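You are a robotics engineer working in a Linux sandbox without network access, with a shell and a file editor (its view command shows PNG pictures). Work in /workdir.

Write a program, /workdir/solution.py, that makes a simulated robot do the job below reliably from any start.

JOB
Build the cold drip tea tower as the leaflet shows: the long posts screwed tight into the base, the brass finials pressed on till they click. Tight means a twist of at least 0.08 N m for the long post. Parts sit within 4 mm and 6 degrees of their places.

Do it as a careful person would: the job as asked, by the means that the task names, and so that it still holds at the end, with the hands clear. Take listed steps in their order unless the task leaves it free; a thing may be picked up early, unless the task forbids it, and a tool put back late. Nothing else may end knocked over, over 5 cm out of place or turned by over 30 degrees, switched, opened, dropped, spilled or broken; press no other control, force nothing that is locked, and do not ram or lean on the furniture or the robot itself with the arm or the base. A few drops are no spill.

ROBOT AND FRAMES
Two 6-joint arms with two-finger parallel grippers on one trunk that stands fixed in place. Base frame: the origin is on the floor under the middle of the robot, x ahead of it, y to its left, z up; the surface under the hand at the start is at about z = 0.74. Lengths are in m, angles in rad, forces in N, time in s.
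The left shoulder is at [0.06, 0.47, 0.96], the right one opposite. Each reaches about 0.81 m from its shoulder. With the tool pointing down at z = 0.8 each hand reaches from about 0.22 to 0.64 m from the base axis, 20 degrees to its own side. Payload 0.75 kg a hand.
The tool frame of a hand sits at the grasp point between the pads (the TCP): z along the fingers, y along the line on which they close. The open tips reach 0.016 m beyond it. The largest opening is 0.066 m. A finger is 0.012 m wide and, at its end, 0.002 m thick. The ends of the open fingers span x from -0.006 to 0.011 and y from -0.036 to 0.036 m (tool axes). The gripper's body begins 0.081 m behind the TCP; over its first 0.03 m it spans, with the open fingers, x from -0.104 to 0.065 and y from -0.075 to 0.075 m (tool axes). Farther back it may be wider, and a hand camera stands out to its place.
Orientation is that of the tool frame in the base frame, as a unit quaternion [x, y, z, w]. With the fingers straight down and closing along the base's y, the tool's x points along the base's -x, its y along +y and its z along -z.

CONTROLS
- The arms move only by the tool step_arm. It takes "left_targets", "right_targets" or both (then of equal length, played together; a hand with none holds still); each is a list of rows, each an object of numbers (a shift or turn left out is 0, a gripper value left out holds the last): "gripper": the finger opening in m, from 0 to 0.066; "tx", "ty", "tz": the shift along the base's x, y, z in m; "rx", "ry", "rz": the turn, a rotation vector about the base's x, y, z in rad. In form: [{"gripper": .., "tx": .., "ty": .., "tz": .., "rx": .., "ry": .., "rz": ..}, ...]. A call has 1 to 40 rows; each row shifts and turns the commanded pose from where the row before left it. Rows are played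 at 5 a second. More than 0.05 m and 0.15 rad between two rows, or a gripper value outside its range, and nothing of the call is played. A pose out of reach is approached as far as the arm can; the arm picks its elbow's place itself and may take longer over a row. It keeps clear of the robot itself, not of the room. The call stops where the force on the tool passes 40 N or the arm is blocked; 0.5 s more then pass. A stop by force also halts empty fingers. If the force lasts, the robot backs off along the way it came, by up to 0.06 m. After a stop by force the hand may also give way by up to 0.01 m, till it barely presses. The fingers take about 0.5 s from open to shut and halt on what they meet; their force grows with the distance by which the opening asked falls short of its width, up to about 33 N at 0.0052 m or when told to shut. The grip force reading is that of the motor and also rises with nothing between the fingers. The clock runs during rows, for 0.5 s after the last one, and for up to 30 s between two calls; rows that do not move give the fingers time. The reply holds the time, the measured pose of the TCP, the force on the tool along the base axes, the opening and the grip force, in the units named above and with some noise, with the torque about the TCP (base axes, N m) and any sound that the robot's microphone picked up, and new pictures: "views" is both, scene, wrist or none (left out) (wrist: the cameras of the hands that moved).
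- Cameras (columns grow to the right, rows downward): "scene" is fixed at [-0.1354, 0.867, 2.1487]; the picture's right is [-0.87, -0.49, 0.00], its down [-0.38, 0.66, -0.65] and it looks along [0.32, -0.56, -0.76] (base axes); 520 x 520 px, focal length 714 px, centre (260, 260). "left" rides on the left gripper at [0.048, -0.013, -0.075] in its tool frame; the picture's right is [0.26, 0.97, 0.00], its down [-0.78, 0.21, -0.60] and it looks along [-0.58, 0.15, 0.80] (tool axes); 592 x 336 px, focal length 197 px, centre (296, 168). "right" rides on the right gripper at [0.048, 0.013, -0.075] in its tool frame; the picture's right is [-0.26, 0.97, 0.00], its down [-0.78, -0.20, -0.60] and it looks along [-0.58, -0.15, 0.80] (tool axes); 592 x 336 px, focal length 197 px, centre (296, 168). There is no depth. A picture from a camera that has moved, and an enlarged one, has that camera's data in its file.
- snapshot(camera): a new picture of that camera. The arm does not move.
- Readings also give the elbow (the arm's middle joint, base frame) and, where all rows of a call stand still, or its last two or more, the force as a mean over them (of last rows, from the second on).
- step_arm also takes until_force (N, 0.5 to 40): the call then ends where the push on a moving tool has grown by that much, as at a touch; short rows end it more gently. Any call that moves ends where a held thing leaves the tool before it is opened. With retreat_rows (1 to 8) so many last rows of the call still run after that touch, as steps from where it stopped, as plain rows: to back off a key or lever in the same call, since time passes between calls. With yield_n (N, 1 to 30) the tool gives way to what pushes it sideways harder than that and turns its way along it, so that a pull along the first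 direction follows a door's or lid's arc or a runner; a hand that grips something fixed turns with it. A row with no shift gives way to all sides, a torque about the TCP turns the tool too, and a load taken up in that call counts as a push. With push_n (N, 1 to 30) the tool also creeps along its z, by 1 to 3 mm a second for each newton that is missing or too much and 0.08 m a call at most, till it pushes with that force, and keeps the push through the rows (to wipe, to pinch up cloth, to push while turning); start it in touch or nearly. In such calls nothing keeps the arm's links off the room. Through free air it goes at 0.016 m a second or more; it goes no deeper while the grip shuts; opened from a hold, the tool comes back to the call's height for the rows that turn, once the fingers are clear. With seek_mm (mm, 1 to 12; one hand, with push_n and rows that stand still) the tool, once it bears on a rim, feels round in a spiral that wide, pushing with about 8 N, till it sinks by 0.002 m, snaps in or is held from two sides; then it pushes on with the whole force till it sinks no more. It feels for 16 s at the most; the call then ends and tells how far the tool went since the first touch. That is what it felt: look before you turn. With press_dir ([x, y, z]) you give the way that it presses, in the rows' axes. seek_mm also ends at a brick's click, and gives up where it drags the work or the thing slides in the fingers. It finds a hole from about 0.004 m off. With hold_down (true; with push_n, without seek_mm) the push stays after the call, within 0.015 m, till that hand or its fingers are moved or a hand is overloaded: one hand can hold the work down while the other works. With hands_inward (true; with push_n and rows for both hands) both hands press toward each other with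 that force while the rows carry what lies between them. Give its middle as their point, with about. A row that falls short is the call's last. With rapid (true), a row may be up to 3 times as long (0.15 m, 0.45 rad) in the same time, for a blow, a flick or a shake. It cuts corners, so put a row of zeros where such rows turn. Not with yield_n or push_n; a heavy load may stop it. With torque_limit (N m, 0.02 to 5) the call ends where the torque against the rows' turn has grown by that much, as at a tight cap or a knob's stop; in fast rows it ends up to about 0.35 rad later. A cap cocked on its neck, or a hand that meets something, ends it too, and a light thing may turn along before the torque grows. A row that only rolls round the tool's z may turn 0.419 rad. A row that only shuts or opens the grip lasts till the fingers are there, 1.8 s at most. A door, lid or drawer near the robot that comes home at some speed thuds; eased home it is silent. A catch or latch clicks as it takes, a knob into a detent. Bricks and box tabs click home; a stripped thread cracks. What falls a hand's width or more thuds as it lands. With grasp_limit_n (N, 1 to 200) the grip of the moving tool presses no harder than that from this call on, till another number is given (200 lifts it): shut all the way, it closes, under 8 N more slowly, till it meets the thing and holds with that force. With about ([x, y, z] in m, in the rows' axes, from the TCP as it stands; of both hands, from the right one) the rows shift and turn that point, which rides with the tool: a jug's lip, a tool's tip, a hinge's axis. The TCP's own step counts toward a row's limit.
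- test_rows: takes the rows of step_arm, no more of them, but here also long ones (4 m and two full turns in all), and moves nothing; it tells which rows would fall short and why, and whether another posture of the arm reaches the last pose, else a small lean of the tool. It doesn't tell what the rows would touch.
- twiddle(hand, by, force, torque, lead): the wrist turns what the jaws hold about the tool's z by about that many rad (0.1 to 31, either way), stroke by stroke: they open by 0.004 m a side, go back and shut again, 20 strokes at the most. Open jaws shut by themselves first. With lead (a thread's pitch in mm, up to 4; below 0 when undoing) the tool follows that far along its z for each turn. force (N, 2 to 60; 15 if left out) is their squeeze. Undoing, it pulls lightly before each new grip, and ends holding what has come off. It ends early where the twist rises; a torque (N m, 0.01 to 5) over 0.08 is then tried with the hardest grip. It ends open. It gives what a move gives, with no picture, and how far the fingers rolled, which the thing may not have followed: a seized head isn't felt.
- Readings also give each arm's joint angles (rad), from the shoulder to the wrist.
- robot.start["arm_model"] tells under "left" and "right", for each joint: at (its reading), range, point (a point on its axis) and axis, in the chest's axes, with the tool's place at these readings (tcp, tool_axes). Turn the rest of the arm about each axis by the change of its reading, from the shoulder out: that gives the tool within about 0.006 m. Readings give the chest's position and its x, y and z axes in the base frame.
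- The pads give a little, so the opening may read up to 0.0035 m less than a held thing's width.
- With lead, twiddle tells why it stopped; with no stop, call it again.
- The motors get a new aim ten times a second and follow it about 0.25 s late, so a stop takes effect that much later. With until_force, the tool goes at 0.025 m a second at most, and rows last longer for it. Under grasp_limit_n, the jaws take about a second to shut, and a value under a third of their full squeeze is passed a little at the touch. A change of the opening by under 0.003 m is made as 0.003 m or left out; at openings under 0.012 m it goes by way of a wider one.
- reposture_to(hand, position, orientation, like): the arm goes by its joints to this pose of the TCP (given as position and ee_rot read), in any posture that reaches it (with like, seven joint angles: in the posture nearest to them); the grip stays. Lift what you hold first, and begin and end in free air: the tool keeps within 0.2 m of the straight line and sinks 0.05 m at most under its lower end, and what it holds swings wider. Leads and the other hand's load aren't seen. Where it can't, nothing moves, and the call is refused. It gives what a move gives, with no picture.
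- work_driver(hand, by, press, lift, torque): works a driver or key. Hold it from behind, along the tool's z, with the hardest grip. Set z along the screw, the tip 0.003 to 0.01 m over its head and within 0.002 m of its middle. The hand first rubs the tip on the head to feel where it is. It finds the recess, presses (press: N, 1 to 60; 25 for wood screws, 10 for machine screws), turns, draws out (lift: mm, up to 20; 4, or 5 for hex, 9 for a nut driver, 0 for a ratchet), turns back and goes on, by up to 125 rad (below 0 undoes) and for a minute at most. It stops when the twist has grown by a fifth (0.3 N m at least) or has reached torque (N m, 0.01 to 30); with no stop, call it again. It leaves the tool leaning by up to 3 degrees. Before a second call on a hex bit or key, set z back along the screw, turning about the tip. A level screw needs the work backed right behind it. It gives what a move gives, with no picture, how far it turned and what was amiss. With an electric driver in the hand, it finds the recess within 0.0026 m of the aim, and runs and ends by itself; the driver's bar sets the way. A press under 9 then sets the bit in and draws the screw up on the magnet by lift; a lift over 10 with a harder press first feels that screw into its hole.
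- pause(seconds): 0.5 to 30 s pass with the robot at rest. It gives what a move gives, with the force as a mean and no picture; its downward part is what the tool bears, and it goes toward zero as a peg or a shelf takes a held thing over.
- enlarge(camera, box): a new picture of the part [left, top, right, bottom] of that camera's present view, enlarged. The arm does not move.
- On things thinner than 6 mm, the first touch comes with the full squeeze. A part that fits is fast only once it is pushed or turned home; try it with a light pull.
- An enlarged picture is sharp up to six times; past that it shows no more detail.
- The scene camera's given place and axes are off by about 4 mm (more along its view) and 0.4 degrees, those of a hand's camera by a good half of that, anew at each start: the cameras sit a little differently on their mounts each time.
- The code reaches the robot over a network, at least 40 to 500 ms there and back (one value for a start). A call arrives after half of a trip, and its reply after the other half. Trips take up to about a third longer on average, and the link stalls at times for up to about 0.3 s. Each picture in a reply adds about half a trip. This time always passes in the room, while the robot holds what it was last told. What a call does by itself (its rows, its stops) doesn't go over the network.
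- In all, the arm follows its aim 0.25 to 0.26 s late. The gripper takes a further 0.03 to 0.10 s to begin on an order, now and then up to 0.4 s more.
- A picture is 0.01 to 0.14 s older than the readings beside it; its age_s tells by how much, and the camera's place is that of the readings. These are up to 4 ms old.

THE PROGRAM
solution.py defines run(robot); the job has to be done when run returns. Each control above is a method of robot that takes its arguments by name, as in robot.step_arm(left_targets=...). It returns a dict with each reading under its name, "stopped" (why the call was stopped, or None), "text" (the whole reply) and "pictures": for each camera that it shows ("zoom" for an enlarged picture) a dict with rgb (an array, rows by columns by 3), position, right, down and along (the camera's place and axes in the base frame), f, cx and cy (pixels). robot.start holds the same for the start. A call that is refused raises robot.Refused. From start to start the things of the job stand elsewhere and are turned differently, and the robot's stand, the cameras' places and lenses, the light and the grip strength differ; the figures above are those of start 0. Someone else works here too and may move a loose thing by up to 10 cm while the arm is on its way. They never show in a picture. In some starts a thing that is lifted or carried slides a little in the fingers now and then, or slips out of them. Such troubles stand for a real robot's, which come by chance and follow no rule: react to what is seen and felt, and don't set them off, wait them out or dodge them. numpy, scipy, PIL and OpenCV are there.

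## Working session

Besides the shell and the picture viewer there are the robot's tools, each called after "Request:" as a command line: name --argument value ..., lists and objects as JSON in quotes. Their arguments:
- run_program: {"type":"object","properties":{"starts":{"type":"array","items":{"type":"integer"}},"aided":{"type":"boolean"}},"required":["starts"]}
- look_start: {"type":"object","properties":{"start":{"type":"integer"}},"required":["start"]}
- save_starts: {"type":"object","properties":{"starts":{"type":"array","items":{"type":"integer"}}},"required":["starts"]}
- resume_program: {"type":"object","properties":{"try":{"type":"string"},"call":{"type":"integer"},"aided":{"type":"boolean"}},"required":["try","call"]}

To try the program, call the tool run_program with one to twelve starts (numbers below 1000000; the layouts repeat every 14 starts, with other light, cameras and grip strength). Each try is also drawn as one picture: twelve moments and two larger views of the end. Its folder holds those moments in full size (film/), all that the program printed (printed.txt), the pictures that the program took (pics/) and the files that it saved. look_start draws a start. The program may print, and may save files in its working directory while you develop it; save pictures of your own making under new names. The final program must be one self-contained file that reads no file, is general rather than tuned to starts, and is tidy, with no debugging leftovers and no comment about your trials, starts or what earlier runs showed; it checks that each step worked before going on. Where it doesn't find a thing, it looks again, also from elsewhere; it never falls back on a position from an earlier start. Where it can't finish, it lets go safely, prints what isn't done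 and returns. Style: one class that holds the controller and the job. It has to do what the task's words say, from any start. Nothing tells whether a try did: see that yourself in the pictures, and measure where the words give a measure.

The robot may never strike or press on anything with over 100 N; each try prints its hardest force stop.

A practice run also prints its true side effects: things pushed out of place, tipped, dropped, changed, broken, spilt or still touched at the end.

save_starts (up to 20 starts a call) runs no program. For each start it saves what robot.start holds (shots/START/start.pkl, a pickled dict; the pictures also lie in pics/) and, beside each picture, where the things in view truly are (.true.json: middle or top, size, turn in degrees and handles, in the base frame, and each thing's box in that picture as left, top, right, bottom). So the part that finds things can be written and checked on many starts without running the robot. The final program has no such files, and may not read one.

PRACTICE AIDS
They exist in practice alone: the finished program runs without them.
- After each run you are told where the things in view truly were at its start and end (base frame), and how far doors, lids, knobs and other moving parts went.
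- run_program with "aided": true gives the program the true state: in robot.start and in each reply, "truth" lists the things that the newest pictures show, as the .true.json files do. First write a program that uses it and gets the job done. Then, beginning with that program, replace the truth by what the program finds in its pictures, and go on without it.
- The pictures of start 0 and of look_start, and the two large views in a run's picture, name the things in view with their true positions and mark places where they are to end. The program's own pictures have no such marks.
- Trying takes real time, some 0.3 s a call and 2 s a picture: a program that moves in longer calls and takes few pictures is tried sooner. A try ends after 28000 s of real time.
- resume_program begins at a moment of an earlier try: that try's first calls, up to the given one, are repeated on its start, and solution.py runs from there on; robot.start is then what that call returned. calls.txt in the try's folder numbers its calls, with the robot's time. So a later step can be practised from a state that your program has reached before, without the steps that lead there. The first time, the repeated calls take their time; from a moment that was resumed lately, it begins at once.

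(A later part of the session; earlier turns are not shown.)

```bash
cd /workdir/dev; cat p2_vision.py
```

```text
# ---------------------------------------------------------------- pictures

def picture_frame(picture):
    axes = np.array([picture["right"], picture["down"], picture["along"]]).T
    return pose(picture["position"], Rotation.from_matrix(axes).as_matrix())


def make_view(picture, camera):
    """A picture with its camera; several enlargements may share one camera."""
    rgb = np.asarray(picture["rgb"], np.float32)
    return Record(rgb=cv2.GaussianBlur(rgb, (0, 0), .7), camera=camera, f=picture["f"],
                  centre=np.array([picture["cx"], picture["cy"]]), size=np.array(rgb.shape[1::-1]),
                  hidden=np.zeros(rgb.shape[:2], np.uint8), slopes={})


def project(view, points):
    local = (points - place(view.camera.frame)) @ view.camera.frame[:3, :3]
    return view.centre + view.f * local[..., :2] / np.maximum(local[..., 2:], 1e-3), local[..., 2]


def pixels(image, uv):
    uv = np.clip(uv - .5, -5, 5000).astype(np.float32)
    return cv2.remap(image, uv[..., 0], uv[..., 1], cv2.INTER_LINEAR, borderMode=cv2.BORDER_REPLICATE)


def hide(view, points):
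    """Marks the convex hull of the points as covered by the robot."""
    uv, depth = project(view, points)
    if (depth > .004).sum() > 2:
        hull = cv2.convexHull(np.clip(uv[depth > .004], -9000, 9000).astype(np.int32))
        cv2.fillConvexPoly(view.hidden, hull, 1)


def in_sight(view, points):
    uv, depth = project(view, points)
    index = np.clip(uv, 0, view.size - 1).astype(int)
    inside = (depth > .015) & (uv > 3).all(-1) & (uv < view.size - 3).all(-1)
    return inside & (view.hidden[index[..., 1], index[..., 0]] == 0)


def behind(eye, points, part):
    """Which of the points does this part hide from the eye?"""
    back = np.linalg.inv(part.frame)
    start = apply(back, points)
    ray = apply(back, np.atleast_2d(eye)) - start
    rise = np.where(np.abs(ray[:, 2]) < 1e-9, 1e-9, ray[:, 2])
    nearest = -(start[:, :2] * ray[:, :2]).sum(1) / np.maximum((ray[:, :2] ** 2).sum(1), 1e-12)
    hit = np.zeros(len(points), bool)
    for outer, low, high, inner in part.drawing.solids[:part.drawing.opaque] + np.array([-.4, .4, -.4, .4]) * MM:
        t0, t1 = np.clip(np.sort([(low - start[:, 2]) / rise, (high - start[:, 2]) / rise], 0), 0, 1)
        radii = [norm(start[:, :2] + t[:, None] * ray[:, :2]) for t in (np.clip(nearest, t0, t1), t0, t1)]
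        hit |= (t1 > t0) & (radii[0] < outer) & (np.maximum(radii[1], radii[2]) > inner)
    return hit


def hiders(view, part, others):
    """Those of the others that may come between the camera and the part."""
    others = [other for other in others if other is not part and not other.lost and other.drawing.opaque]
    reach = [np.hypot(p.drawing.radius, p.drawing.height / 2) for p in (part, *others)]
    return [other for other, size in zip(others, reach[1:])
            if blocked(place(view.camera.frame), middle(part), middle(other)[None], size + reach[0])]


def outline(view, part, others=()):
    """The part's visible edge samples: place, normal in the picture (away from the material) and shade."""
    eye = apply(np.linalg.inv(part.frame), place(view.camera.frame)[None])[0]
    rims = part.drawing.rims
    points, out, (side, cap, mode, shade) = rims[:, :3], rims[:, 3:6], rims[:, 6:].T
    wall_shows, cap_shows = ((eye - points) * out).sum(1) * side > 0, (eye - points)[:, 2] * cap > 0
    elevation = unit(eye - points)[:, 2] * cap
    keep = np.choose(mode.astype(int), [wall_shows ^ cap_shows, elevation > .1, wall_shows & cap_shows, elevation > STEEP - .05])
    inward = np.where(cap_shows[:, None], -side[:, None] * out, -cap[:, None] * UP)
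    inward[mode == FOOT] = cap[mode == FOOT, None] * UP
    rows = [np.c_[points, np.cross(UP, out), inward, shade][keep]]
    r, z, slope, shade = part.drawing.walls.T
    cosine = (r + slope * (eye[2] - z)) / max(norm(eye[:2]), 1e-6)
    for sign in (1, -1):
        out = heading(np.arctan2(eye[1], eye[0]) + sign * np.arccos(np.clip(cosine, -1, 1)))
        samples = np.c_[r[:, None] * out + z[:, None] * UP, slope[:, None] * out + UP, -out, shade]
        rows.append(samples[np.abs(cosine) < .98])
    rows = np.vstack(rows)
    points = apply(part.frame, rows[:, :3])
    keep = in_sight(view, points)
    for other in (part, *others):
        if keep.any():
            keep[keep] = ~behind(place(view.camera.frame), points[keep], other)
    rows, points = rows[keep], points[keep]
    uv = project(view, points)[0]
    along, inward = (project(view, points + 1e-4 * rows[:, k:k + 3] @ part.frame[:3, :3].T)[0] - uv for k in (3, 6))
    normal = unit(along[:, ::-1] * [1, -1])
    normal *= np.where((normal * inward).sum(1, keepdims=True) > 0, -1, 1)
    return Record(points=points, normal=normal, shade=rows[:, 9])


def edge_support(view, edges, points, blur):
    """For many trial placements of the edge samples: how many of them the picture bears out, and how many it has in sight."""
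    blur = round(max(blur, .5) * 2) / 2
    if blur not in view.slopes:
        smooth = cv2.GaussianBlur(view.rgb, (0, 0), blur)
        view.slopes = {blur: [(8 * cv2.Sobel(smooth, -1, *d)).astype(np.int16) for d in ((1, 0), (0, 1))]}
    uv = project(view, points)[0]
    gx, gy = (pixels(slope, uv) * np.float32(np.hypot(blur, 1) / 64) for slope in view.slopes[blur])
    nx, ny = edges.normal.T[:, :, None].astype(np.float32)
    across, along = gx * nx + gy * ny, gx * ny - gy * nx
    strength = norm(across) * (across.sum(-1) * edges.shade >= 0)
    aligned = np.clip(1 - 1.5 * norm(along) / (strength + 1e-3), 0, 1)
    visible = in_sight(view, points)
    return (np.clip((strength - 1.5) / 10, 0, 1) * aligned * visible).sum(1), visible.sum(1)


def find_edges(view, uv, edges, reach):
    """Distance in pixels from each sample to the likeliest edge along its normal, and whether there is one."""
    steps = np.arange(-np.ceil(reach.max()) - 1, np.ceil(reach.max()) + 1.1, .5)
    line = uv[:, None] + steps[None, :, None] * edges.normal[:, None]
    sideways = edges.normal[:, None, ::-1] * [1, -1]
    colour = sum(pixels(view.rgb, line + k * sideways) for k in (-1, 0, 1)) / 3
    change, steps = colour[:, 2:] - colour[:, :-2], steps[2:-2]
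    size = norm(change)
    before, at, after = size[:, :-2], size[:, 1:-1], size[:, 2:]
    peak = (at >= before) & (at > after) & (at > 4) & (change.sum(-1)[:, 1:-1] * edges.shade[:, None] >= 0)
    merit = peak * (np.abs(steps) <= reach[:, None]) * np.minimum(at, 40) * np.exp(-(steps / reach[:, None]) ** 2)
    best = np.arange(len(uv)), merit.argmax(1)
    bend = np.minimum(before[best] - 2 * at[best] + after[best], -1e-6)
    glare = .17 * np.sign(change.sum(-1)[:, 1:-1][best])
    return steps[best[1]] + .25 * np.clip((before[best] - after[best]) / bend, -2, 2) + glare, merit[best] > 0


def fit(views, parts, motions, others=(), slack=.003, gone=()):
    """Moves parts and cameras, in the given ways, so that the parts' outlines meet the pictures' edges.

    slack is how far off the outlines may be at first, and gone how far the first motions have gone already.
    Each part is told how many of its samples were in sight and which share of them was matched.
    Returns how far each motion went, in sigmas, and the covariance of that.
    """
    ends = np.cumsum([way[0][1].shape[1] for way in motions])
    free, amounts = {}, np.zeros(ends[-1])
    for way, end in zip(motions, ends):
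        for thing, twists in way:
            entry = free.setdefault(id(thing), Record(thing=thing, prior=thing.frame, twists=np.zeros((6, ends[-1]))))
            entry.twists[:, end - twists.shape[1]:end] = twists
    for scale in (1, .6, .35, .2, .1, 0, 0):
        samples = [np.zeros((0, 3 + len(amounts)))]
        for part in parts:
            part.seen = matched = 0
            for view in views:
                edges = outline(view, part, hiders(view, part, others or parts))
                if len(edges.points) < 3:
                    continue
                uv, depth = project(view, edges.points)
                noise = np.hypot(.3, .1 * MM * view.f / depth)
                reach = np.clip(scale * slack * view.f / depth, 1 + 3 * noise, 30)
                gap, found = find_edges(view, uv, edges, reach)
                part.seen += len(gap)
                matched += (found & (np.abs(gap) < 2.5 * noise)).sum()
                local = np.c_[edges.normal, -(edges.normal * (uv - view.centre)).sum(1) / view.f]
                push = (local * view.f / depth[:, None]) @ view.camera.frame[:3, :3].T
                slope = np.zeros((len(gap), len(amounts)))
                for thing, sign in ((part, 1), (view.camera, -1)):
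                    if id(thing) in free:
                        slope += sign * np.c_[push, np.cross(edges.points - place(thing.frame), push)] @ free[id(thing)].twists
                samples.append(np.c_[gap, noise, reach, slope][found])
            part.match = matched / max(part.seen, 1)
        samples = np.vstack(samples)
        (gap, noise, reach), slope = samples[:, :3].T, samples[:, 3:]
        step = np.zeros(len(amounts))
        for width in (1, .5, .3, .2):
            miss = (gap - slope @ step) / np.maximum(width * reach, noise)
            weighted = slope.T / (noise * (1 + miss ** 2)) ** 2
            knowledge = weighted @ slope + np.eye(len(amounts))
            step = np.linalg.solve(knowledge, weighted @ gap - amounts - np.pad(gone, (0, len(amounts) - len(gone))))
        amounts += step
        for entry in free.values():
            entry.thing.frame = nudged(entry.prior, entry.twists @ amounts)
    return amounts, np.linalg.inv(knowledge)


def support_at(views, part, frames, step, others, caution=8):
    """The share of the part's outline that the views bear out at each of these nearby frames, which lie step apart.

    So many unmatched samples are added as caution, so that a few lucky ones don't count for much.
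    """
    moves = frames @ np.linalg.inv(part.frame)
    tally = np.zeros((2, len(moves)))
    for view in views:
        edges = outline(view, part, hiders(view, part, others))
        if len(edges.points):
            if len(moves) > 50:
                edges = Record(**{name: values[::len(edges.points) // 70 + 1] for name, values in vars(edges).items()})
            blur = min(.4 * step * view.f / np.median(project(view, edges.points)[1]), 5)
            tally += in_batches(lambda some: edge_support(view, edges, apply(some, edges.points), blur), moves)
    return tally[0] / (tally[1] + caution)


def best_views(views, part, count):
    """The views that show the part largest."""
    points = np.array([place(part.frame), middle(part), top(part)])
    merits = [in_sight(view, points).mean() * view.f / max(project(view, points)[1][1], .05) for view in views]
    return [views[k] for k in np.argsort(merits)[::-1][:count] if merits[k] > 0]


def scan(views, part, frames, step, others):
    """The support at like frames spread over the table, taken patch by patch since the outline changes."""
    patches = np.unique(np.floor(place(frames)[:, :2] / .09), axis=0, return_inverse=True)[1].ravel()
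    support = np.zeros(len(frames))
    for patch in range(patches.max() + 1):
        inside = frames[patches == patch]
        part.frame = inside.mean(0)
        support[patches == patch] = support_at(best_views(views, part, 3), part, inside, step, others, caution=40)
    return support


def lattice(step, *halves):
    ticks = [np.arange(-round(half / step), round(half / step) + 1) * step for half in halves]
    return np.stack(np.meshgrid(*ticks, indexing="ij"), -1).reshape(-1, len(halves))


def swivel(views, parts, half, step):
    """Turns the views' camera to where the outlines of the parts find the most support."""
    camera = views[0].camera
    turns = turn(lattice(step, half, half, half))
    total = np.zeros(len(turns))
    for view in views:
        for part in parts:
            edges = outline(view, part, [p for p in parts if p is not part])
            if len(edges.points):
                rays, eye = edges.points - place(camera.frame), place(camera.frame)
                total += in_batches(lambda some: edge_support(view, edges, rays @ some + eye, .5 * step * view.f)[0], turns)
    camera.frame = pose(place(camera.frame), turns[total.argmax()] @ camera.frame[:3, :3])


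# ---------------------------------------------------------------- the robot's bulk

# Sections of a finger: z, its span along x, and that along y from the pad's face.
FINGER = np.array([(16, -1, 11, 0, 3), (0, -7, 14, 0, 9), (-20, -14, 17, 1, 16), (-45, -25, 28, 3, 24), (-62, -27, 28, 4, 25)])


def finger_corners(opening, sign):
    """Corners of the convex hull of one finger, with some room round it, in the tool frame."""
    return MM * np.array([(x, sign * (opening / 2 / MM + y), z + 2) for z, x0, x1, y0, y1 in FINGER
                          for x in (x0 - 2, x1 + 1) for y in (y0 - 1, y1 + 1)])


def finger_edges():
    """Small balls along the edges of a finger."""
    balls = []
    for z, size in ((15, 1), (9, 1), (3, 2), (-5, 3), (-14, 4), (-25, 6), (-38, 9), (-55, 11)):
        x0, x1, y0, y1 = (np.interp(-z, -FINGER[:, 0], column) for column in FINGER.T[1:])
        across = (y0 + size, y1 - size) if size < 9 else ((y0 + y1) / 2,)
        balls += [(x, y, z, size) for x in (x0 + size, x1 - size) for y in across]
    return np.array(balls)


FINGER_EDGES = finger_edges()
FINGER_CORE = np.array([(5, 1.5, 14.5, 1.5), (3, 5, -3, 5), (2, 8, -17, 7), (0, 12, -35, 10), (0, 15, -55, 12), (-3, 15, -70, 18)])
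EDGE_BALLS = 2 * len(FINGER_EDGES)
FINGER_BALLS = EDGE_BALLS + 2 * len(FINGER_CORE)


def hand_balls(opening, side):
    """Balls (x, y, z, radius) in the tool frame that fill the hand; the fingers' edges and cores come first."""
    fingers = [(balls + [0, opening / 2 / MM, 0, 0]) * [1, sign, 1, 1] for balls in (FINGER_EDGES, FINGER_CORE) for sign in (1, -1)]
    balls = [(x, y, -95, 18) for x in (-12, 8) for y in (-62, -38, -13, 13, 38, 62)]
    balls += [(55, -13 * side, -85, 16), (32, -13 * side, -87, 10), (-45, 0, -110, 16)]
    balls += [(x, y, z, 20) for x, z in ((-75, -112), (-92, -100)) for y in (-8, 8)]
    balls += [(0, 0, -120, 32), (0, 0, -150, 36), (0, 0, -180, 38), (0, 0, -210, 38)]
    return MM * np.vstack(fingers + [balls])


def arm_balls(arm, q, opening):
    """Centres of the balls that fill the hand and the arm at the readings q, and their radii."""
    frame, _, points = forward(arm, q + misreading(arm, q))
    hand = hand_balls(opening, arm.side)
    t = np.linspace(0, .87, 7)[:, None]
    links = [(1 - t) * points[..., k, None, :] + t * points[..., k + 1, None, :] for k in (2, 1)]
    radii = np.r_[hand[:, 3], .055, .045, .035, .035, .04, .04, .04, .06, .045, .04, .04, .04, .04, .055]
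    return np.concatenate([apply(frame, hand[:, :3])] + links, -2) + arm.errors[6:9], radii


def gap_to(part, centres, radii):
    """Distance from each ball to the part's solids; for far balls it is only a lower bound."""
    size = part.drawing
    gaps = norm(centres - middle(part)) - np.hypot(size.radius, size.height / 2) - radii
    near = gaps < .04
    local = (centres[near] - place(part.frame)) @ part.frame[:3, :3]
    r, z = norm(local[:, :2]), local[:, 2]
    outer, low, high, inner = size.solids.T[:, :, None]
    dr, dz = np.maximum(r - outer, np.where(inner > 0, inner - r, -1)), np.maximum(low - z, z - high)
    apart = np.hypot(np.maximum(dr, 0), np.maximum(dz, 0)) + np.minimum(np.maximum(dr, dz), 0)
    gaps[near] = apart.min(0) - np.broadcast_to(radii, near.shape)[near]
    return gaps


def middle(part):
    return place(part.frame) + part.frame[:3, 2] * part.drawing.height / 2


def top(part):
    return place(part.frame) + part.frame[:3, 2] * part.drawing.height


def footprint(part):
    return np.hypot(part.drawing.radius, np.sin(lean(part.frame)) * part.drawing.height / 2)


def undersides(part):
    """The lowest point of each edge of the part's solids."""
    radius, low, high = part.drawing.solids.T[:3]
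    down = -unit(part.frame[2, :3] * [1, 1, 0])
    return apply(part.frame, np.vstack([np.outer(radius, down) + np.outer(z, UP) for z in (low, high)]))


def landmark(part):
    """The point round which the part's drawn edges lie."""
    return place(part.frame) + part.frame[:3, 2] * part.drawing.rims[:, 2].mean()


def trust(part):
    """How well the last fit bore the part out."""
    return part.match * part.seen / (part.seen + 20)


def askew(part, twist):
    """How much the twist turns the part in ways that matter."""
    return norm(twist[3:5]) + 2 * abs(twist[5]) * (part.kind == "shelf")


def overlap(part, other):
    balls = part.drawing.balls
    return gap_to(other, apply(part.frame, balls[:, :3]), balls[:, 3]).min() < -.008


def in_window(cameras, point, size):
    """Do hand cameras at these frames have the point in the free part of their picture, taken at that size?"""
    x, y, z = apply(np.linalg.inv(cameras), point[None])[:, 0].T
    return (np.abs(x) < .6 * size * z) & (np.abs(y + .3 * z) < .3 * size * z)


def blocked(eyes, points, centres, radii):
    """Does any ball lie across the line of sight from each eye to its point?"""
    ray, to_ball = (points - eyes)[..., None, :], centres - eyes[..., None, :]
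    t = np.clip((to_ball * ray).sum(-1) / (ray * ray).sum(-1), 0, 1)
    return (norm(to_ball - t[..., None] * ray) < radii).any(-1)
```

```bash
cd /workdir/dev; cat p3_ctl.py p4_plan.py
```

```text
class Setback(Exception):
    """A step did not work out."""


class Impasse(Setback):
    """A step can't even be tried."""


# A fit that finds no solution ends in a ValueError.
TROUBLES = (Setback, ValueError)


class TowerBuilder:
    """Controls both arms and builds the tower."""

    def __init__(self, robot):
        self.robot = robot
        self.now = robot.start
        chest = np.array(self.now["chest position"])
        self.arms = [make_arm(name, self.now["arm_model"][name], chest) for name in HANDS]
        self.left, self.right = self.arms
        self.clicks = 0
        self.take_in(self.now)
        for arm in self.arms:
            arm.command = arm.joints
            arm.lens = np.linalg.inv(forward(arm, arm.joints)[0]) @ picture_frame(self.now["pictures"][arm.name])
        self.optics = {name: make_view(picture, None) for name, picture in self.now["pictures"].items()}
        self.scene = Record(name="scene", frame=picture_frame(self.now["pictures"]["scene"]), doubt=.005)
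        self.parts = [new_part(kind) for kind, count in KIT.items() for _ in range(count)]
        self.base, self.fixtures = self.parts[0], []
        self.base.seated, self.tower_shows, self.home = True, True, None
        self.board, self.leaflet = np.array([.47, 0, TABLE + BOARD[2]]), .225
        self.steps = [Record(kind=kind, height=height * MM, entry=entry * MM, offset=offset, part=None, turned=0, done=False)
                      for kind, height, entry, on_post in LEAFLET for offset in (HOLES if on_post else [np.zeros(3)])]
        self.chance = np.random.default_rng(0)

    # ------------------------------------------------------------ talking to the robot

    def call(self, control, **arguments):
        try:
            reply = getattr(self.robot, control)(**arguments)
        except self.robot.Refused as refusal:
            raise Setback(f"{control} was refused: {refusal}") from refusal
        self.clicks += any(sound in str(reply.get("heard")) for sound in ("snap", "click"))
        if "left_position" in reply:
            self.take_in(reply)
        return reply

    def take_in(self, reply):
        self.now = reply
        for arm in self.arms:
            arm.joints = joints_read(arm, reply)
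            arm.width = reply[arm.name + "_width"]
            arm.force = np.array(reply[arm.name + "_contact_force"])
            arm.frame = true_frame(arm, arm.joints)
            if arm.held:
                arm.held.frame = arm.frame @ arm.hold

    def other(self, arm):
        return self.right if arm is self.left else self.left

    # ------------------------------------------------------------ moving

    def send(self, arm, commands, opening=None, **options):
        """Plays joint commands, one a row; the opening is set in the first row."""
        frames = forward(arm, np.vstack([arm.command, commands]))[0]
        rows = []
        for start, goal in zip(frames, frames[1:]):
            twist = twist_between(start, goal)
            pieces = int(max(norm(twist[:3]) / .048, norm(twist[3:]) / .145)) + 1
            rows += [dict(zip(("tx", "ty", "tz", "rx", "ry", "rz"), (twist / pieces).tolist())) for _ in range(pieces)]
        if opening is not None:
            rows[0]["gripper"] = arm.opening = float(opening)
        arm.command = np.array(commands[-1])
        for k in range(0, len(rows), 40):
            reply = self.call("step_arm", **{arm.name + "_targets": rows[k:k + 40]}, **options)
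            if reply["stopped"]:
                for each in self.arms:
                    each.command = each.joints
                raise Setback(f"the {arm.name} arm was {reply['stopped']}")

    def follow(self, arm, path, wait=0, learn=True, **options):
        """Drives the joints along a path of readings, leading each by as much as its friction holds it back."""
        start = at = arm.joints
        command, way, commands = arm.command, np.zeros(6), []
        for q in path:
            moves = np.abs(q - at) > .001
            way, at = np.where(moves, np.sign(q - at), way), np.where(moves, q, at)
            command = np.where(way != 0, q - arm.sag + way * arm.play, command)
            commands.append(command)
        self.send(arm, [arm.command] * wait + commands + [command], **options)
        if learn:
            self.learn_sag(arm, way * (np.abs(arm.joints - start) > .003), .6)

    def learn_sag(self, arm, way, trust):
        """Updates the sag from where the joints have come to rest after sliding this way."""
        lag = arm.joints - arm.command
        arm.sag = np.where(way != 0, arm.sag + trust * (lag + way * arm.play - arm.sag), arm.sag)
        arm.sag = np.clip(arm.sag, lag - arm.play - .002, lag + arm.play + .002)

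    def line(self, arm, start, goal, step=.02):
        """Joint readings, one a row, along the straight way between two frames."""
        twist = twist_between(start, goal)
        rows = int(max(norm(twist[:3]) / step, norm(twist[3:]) / (5 * step))) + 1
        return inverse(arm, between(start, goal, np.arange(1, rows + 1) / rows))

    def glide(self, arm, goal, step=.01, **options):
        self.follow(arm, self.line(arm, arm.frame, goal, step), **options)

    def nudge(self, arm, point, shift, step=.004, learn=True, **options):
        """Shifts a point that rides with the tool. The command does not turn, so the arm moves at its finest."""
        start, aim = arm.joints, forward(arm, arm.command)[0]
        lag = start - arm.command
        low, high = np.minimum(arm.sag - arm.play, lag) - lag, np.maximum(arm.sag + arm.play, lag) - lag
        to_joints = np.linalg.inv(jacobian(arm, arm.command))[:, :3]
        to_point = jacobian(arm, start + misreading(arm, start), point - arm.errors[6:9])[:3]
        rows, most, move, moves = int(norm(shift) / step) + 1, norm(shift) + .04, np.zeros(3), []
        for k in range(1, rows + 1):
            for _ in range(80):
                slide = np.clip(0, to_joints @ move + low, to_joints @ move + high)
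                move = np.clip(move + .5 * (shift * k / rows - to_point @ slide), -most, most)
            moves.append(move)
        self.send(arm, solve(arm, shifted(aim, np.array(moves + [move]))), **options)
        if learn:
            went = arm.joints - start
            self.learn_sag(arm, np.sign(went) * (np.abs(went) > .002) * (went * slide > 0), .7)

    def settle(self, arm, goal, within, tries=2):
        """Nudges the tool till it is that near the goal."""
        for _ in range(tries):
            if norm(goal - place(arm.frame)) > within:
                self.nudge(arm, place(arm.frame), goal - place(arm.frame))

    def swing(self, arm, way, pace):
        """Moves the joints straight from waypoint to waypoint, starting and ending softly."""
        path = [arm.joints[None]]
        for q in way:
            start = path[-1][-1]
            rows = int(np.abs((q - start) * [1.5, 1.5, 1.5, 1, 1, .8]).max() / pace * 1.3) + 2
            t = np.arange(1, rows + 1)[:, None] / rows
            path.append(start + (t - .1 * np.sin(2 * np.pi * t)) * (q - start))
        self.follow(arm, np.vstack(path[1:]), learn=False)

    def resync(self, arm, goal):
        """Ends a move at these joints by an absolute command, if the robot takes it, since relative rows drift."""
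        q = goal - SAG
        frame = forward(arm, q)[0]
        with suppress(Setback):
            self.call("reposture_to", hand=arm.name, position=place(frame).tolist(),
                      orientation=Rotation.from_matrix(frame[:3, :3]).as_quat().tolist(),
                      like=np.insert(arm.sign * q, 2, 0).tolist())
            arm.command, arm.sag = q, SAG.copy()

    def grip(self, arm, opening, **options):
        self.send(arm, [arm.command], opening=opening, **options)

    # ------------------------------------------------------------ looking

    def camera_of(self, arm):
        return Record(name=arm.name, frame=camera_frame(arm, arm.joints), arm=arm, joints=arm.joints, doubt=.003)

    def shoot(self, camera, centre=None, half=None):
        """A new picture, enlarged round the ball of that centre and half size if one is given."""
        whole = self.optics[camera.name]
        whole.camera = camera
        if centre is None:
            picture = self.call("snapshot", camera=camera.name)["pictures"][camera.name]
        else:
            uv, depth = project(whole, centre)
            extent = whole.size * np.clip(half * whole.f / max(depth, .01) / whole.size[1], 1 / 12, .5)
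            uv = np.clip(uv, extent, whole.size - extent)
            picture = self.call("enlarge", camera=camera.name, box=np.r_[uv - extent, uv + extent].tolist())["pictures"]["zoom"]
        view = make_view(picture, camera)
        self.mask_robot(view, centre)
        return view

    def mask_robot(self, view, subject=None):
        """Marks where the arms cover the picture; what lies behind the subject covers nothing of it."""
        eye = place(view.camera.frame)
        corners = np.vstack([lattice(1, 1, 1, 1)[:13], lattice(1, 1, 1, 1)[14:]])
        for arm in self.arms:
            centres, radii = arm_balls(arm, arm.joints, arm.width)
            if arm.name == view.camera.name:
                for sign in (1, -1):
                    hide(view, apply(arm.frame, finger_corners(arm.width, sign)))
                continue
            for centre, radius in zip(centres, radii):
                if subject is None or norm(centre - eye) - radius < norm(subject - eye) + .02:
                    hide(view, centre + (radius + .002) * unit(corners))

    def carried(self, part):
        return any(part is arm.held for arm in self.arms)
    # ------------------------------------------------------------ keeping clear

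    def room_gaps(self, centres, radii, spare=()):
        """Distance from each ball to the table, leaflet, next workplace, platform and all things but those spared."""
        x, y, z = np.moveaxis(centres - self.board, -1, 0)
        off_board = (np.abs(x) > BOARD[0] + radii) | (np.abs(y) > BOARD[1] + radii)
        gaps = np.min([z + BOARD[2] * off_board + .002, self.leaflet + .25 * np.clip(z, 0, .5) - x,
                       np.max([.66 - np.abs(y), z - .17, .28 - centres[..., 0]], 0)], 0) - radii
        gaps = np.minimum(gaps, np.maximum(centres[..., 0] - PLATFORM[0], centres[..., 2] - PLATFORM[1]) - radii)
        for part in self.parts + self.fixtures:
            if part.frame is not None and not self.carried(part) and not any(part is other for other in spare):
                gaps = np.minimum(gaps, gap_to(part, centres, radii))
        return gaps

    def bulk(self, arm, q):
        """Balls that fill the arm and what it carries."""
        centres, radii = arm_balls(arm, q, arm.width)
        if arm.held:
            balls = arm.held.drawing.balls
            centres = np.concatenate([centres, apply(true_frame(arm, q) @ arm.hold, balls[:, :3])], -2)
            radii = np.r_[radii, balls[:, 3]]
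        return centres, radii

    def arm_gaps(self, arm, centres, radii, joints=None):
        """Distance from each set of balls to the other arm, as it stands or at those joints."""
        other = self.other(arm)
        there, sizes = (balls[EDGE_BALLS:] for balls in self.bulk(other, other.joints if joints is None else joints))
        gaps = [(cdist(one[EDGE_BALLS:], there) - sizes - radii[EDGE_BALLS:, None]).min() for one in centres]
        return np.array(gaps) - .015

    def clearance(self, arm, q):
        centres, radii = self.bulk(arm, q)
        return np.minimum(self.room_gaps(centres, radii).min(-1), self.arm_gaps(arm, centres, radii))

    def passable(self, arm, starts, goals, ends):
        """Which straight joint moves keep clear? Near the ends (joints, clearance) less room is asked."""
        starts, goals = np.broadcast_arrays(starts, goals)
        counts = (np.abs((goals - starts) * REACHES).sum(-1) / .025).astype(int) + 2
        q = np.concatenate([np.linspace(a, b, n) for a, b, n in zip(starts, goals, counts)])
        frames = true_frame(arm, q)
        wanted = np.min([gap - .002 + .25 * np.maximum(norm((q - end) * REACHES) - .02, 0) for end, gap in ends] + [np.full(len(q), .022)], 0)
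        fine = in_batches(lambda some: self.clearance(arm, some), q) > wanted
        if arm.held and arm.held.kind in GLASSWARE:
            fine &= (frames @ arm.hold)[:, 2, 2] > np.cos(lean(arm.held.frame) + .25)
        return np.logical_and.reduceat(fine, np.cumsum(counts) - counts)

    def detours(self, arm, goal, scatter):
        """Free joint angles scattered round the way to the goal, many of them behind and above its ends."""
        count, chance = 150, self.chance
        along, spread = np.clip(chance.uniform(-.4, 1.4, count), 0, 1), scatter * chance.uniform(.2, 1.3, (count, 1))
        vias = between(true_frame(arm, arm.joints), true_frame(arm, goal), along)
        vias = backed(vias, spread * chance.uniform(0, 2, (count, 1)))
        shifts = spread * (chance.normal(0, 1, (count, 3)) * [1, 1, 0] + chance.uniform(0, 4, (count, 1)) * UP)
        vias = inverse(arm, pose(place(vias) + shifts, about(2, chance.normal(0, 8 * spread[:, 0])) @ vias[:, :3, :3]))
        if not arm.held:
            vias[::3] = arm.joints + along[::3, None] * (goal - arm.joints)
            vias[::3, 1:] += np.minimum(spread[::3] / .08, 1) * (PARKED - vias[::3])[:, 1:]
        vias = vias[margin(arm, vias) > 0]
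        return vias[self.clearance(arm, vias) > .023][:40]

    def route(self, arm, goal, rounds=1):
        """Waypoints of a free way to these joints, or None. Ways are grown from both ends till two of them join."""
        ends = [(q, self.clearance(arm, q[None])[0]) for q in (arm.joints, goal)]
        if self.passable(arm, arm.joints[None], goal[None], ends)[0]:
            return [goal]
        trees = [[q[None]] for q, _ in ends]
        for scatter in (.04, .08, .025, .12, .05, .16, .08, .03, .12) * rounds:
            vias, known = self.detours(arm, goal, scatter), [len(ways) for ways in trees]
            for ways in trees if len(vias) else []:
                tips = np.array([way[-1] for way in ways])
                nearest = cdist(vias * REACHES, tips * REACHES).argmin(1)
                free = self.passable(arm, tips[nearest], vias, ends)
                ways += [np.vstack([ways[k], via]) for k, via in zip(nearest[free], vias[free])]
            tips = [np.array([way[-1] for way in ways]) for ways in trees]
            lengths = [np.array([norm(np.diff(way, axis=0) * REACHES).sum() for way in ways]) for ways in trees]
            costs = lengths[0][:, None] + lengths[1] + 1.5 * cdist(tips[0] * REACHES, tips[1] * REACHES)
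            costs[:known[0], :known[1]] = np.inf
            for batch in np.array_split(np.argsort(costs, None)[:60], min(costs.size, 5)):
                out, back = np.unravel_index(batch, costs.shape)
                for k in np.nonzero(self.passable(arm, tips[0][out], tips[1][back], ends))[0]:
                    return self.straighten(arm, np.vstack([trees[0][out[k]], trees[1][back[k]][::-1]]), ends)
        return None

    def straighten(self, arm, way, ends):
        """Those waypoints after the first that can't be left out."""
        if len(way) < 3:
            return list(way[1:])
        skip = np.nonzero(np.r_[True, self.passable(arm, way[0], way[2:], ends)])[0][-1] + 1
        return [way[skip]] + self.straighten(arm, way[skip:], ends)

    def travel(self, arm, goal, may_displace=True):
        """Moves the arm through free air to these joints; the other arm makes way if it has to."""
        other = self.other(arm)
        may_displace = may_displace and not other.held
        crowded = may_displace and self.arm_gaps(arm, *self.bulk(arm, goal[None]))[0] < .02
        way = None if crowded else self.route(arm, goal, 1 if may_displace else 4)
        if way is None and may_displace:
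            self.park(other)
            way = self.route(arm, goal, 4)
        if way is None:
            arm.mishaps.append(goal)
            raise Setback(f"the {arm.name} arm finds no free way")
        self.move(arm, way)

    def move(self, arm, way):
        self.swing(arm, way, .09 if arm.held else .14)
        self.resync(arm, way[-1])

    def park(self, arm, posture=PARKED):
        goal = posture * [arm.side, 1, 1, 1, 1, 1]
        if np.abs(arm.joints - goal).max() > .1:
            self.travel(arm, goal, may_displace=False)

    def viewpoints(self, arm, points, distance, elevation, azimuth=None, reserved=(), room=.025, lip=None):
        """Joints from which the hand's camera sees the points, near that distance, elevation and (either) azimuth.

        They keep clear of the other arm at its present and its reserved joints, and look down on the lip of a glass.
        """
        count, target, other = 2500, np.mean(points, 0), self.other(arm)
        home = np.arctan2(*(arm.shoulder - target)[1::-1])
        turned, raised = home + self.chance.uniform(-1.7, 1.7, count), self.chance.uniform(.05, 1.55, count)
        far = distance * np.exp(self.chance.uniform(-.15, .7, count))
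        axes = tool_axes(turned + np.pi, np.pi / 2 - raised, self.chance.normal(0, 1, count))
        axes = axes @ turn(self.chance.normal([.08 * arm.side, .3, 0], .1, (count, 3)))
        eyes = target + far[:, None] * (np.cos(raised)[:, None] * heading(turned) + np.sin(raised)[:, None] * UP)
        q = np.vstack([arm.joints, inverse(arm, pose(eyes - axes @ place(arm.lens), axes))])
        cameras = true_frame(arm, q) @ arm.lens
        eyes = place(cameras)
        away = unit(eyes - target)
        cost = 2 * np.abs(np.log(norm(eyes - target) / distance)) + 1.5 * np.abs(np.arcsin(away[:, 2]) - elevation)
        cost += .6 * norm((q - arm.joints) * REACHES) - .6 * (np.arange(len(q)) == 0)
        cost += dread(arm, q)
        if lip is not None:
            cost += 12 * np.maximum(STEEP + .07 - unit(eyes - lip)[:, 2], 0)
        if azimuth is not None:
            cost += 1.5 * np.abs(np.sin(np.arctan2(away[:, 1], away[:, 0]) - azimuth))
        keep = np.nonzero((margin(arm, q) > 0) & in_window(cameras, target, 1))[0]
        keep = keep[np.argsort(cost[keep])[:500]]
        keep = keep[self.clearance(arm, q[keep]) > room]
        for joints in reserved:
            keep = keep[self.arm_gaps(arm, *self.bulk(arm, q[keep]), joints) > .02]
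        centres, radii = arm_balls(other, reserved[0] if len(reserved) else other.joints, other.width)
        for point in points:
            hidden = blocked(eyes[keep], point, centres, radii + .003) | ~in_window(cameras[keep], point, 1.7)
            for part in self.parts:
                if part.frame is not None and not self.carried(part) and gap_to(part, point[None], 0.0)[0] > .001:
                    hidden |= behind(eyes[keep], np.tile(point, (len(keep), 1)), part)
            cost[keep] += 6 * hidden / len(points)
        return q[keep[np.argsort(cost[keep])[:4]]]

    def look_from(self, arm, points, *wishes, **more):
        """Brings the hand's camera to one of the viewpoints. Tells whether it got to one."""
        for q in self.viewpoints(arm, np.atleast_2d(points), *wishes, **more):
            way = [] if (q == arm.joints).all() else self.route(arm, q)
            if way is not None:
                if way:
                    self.move(arm, way)
                if arm.opening < OPEN:
                    self.grip(arm, OPEN)
                return True
        return False
```

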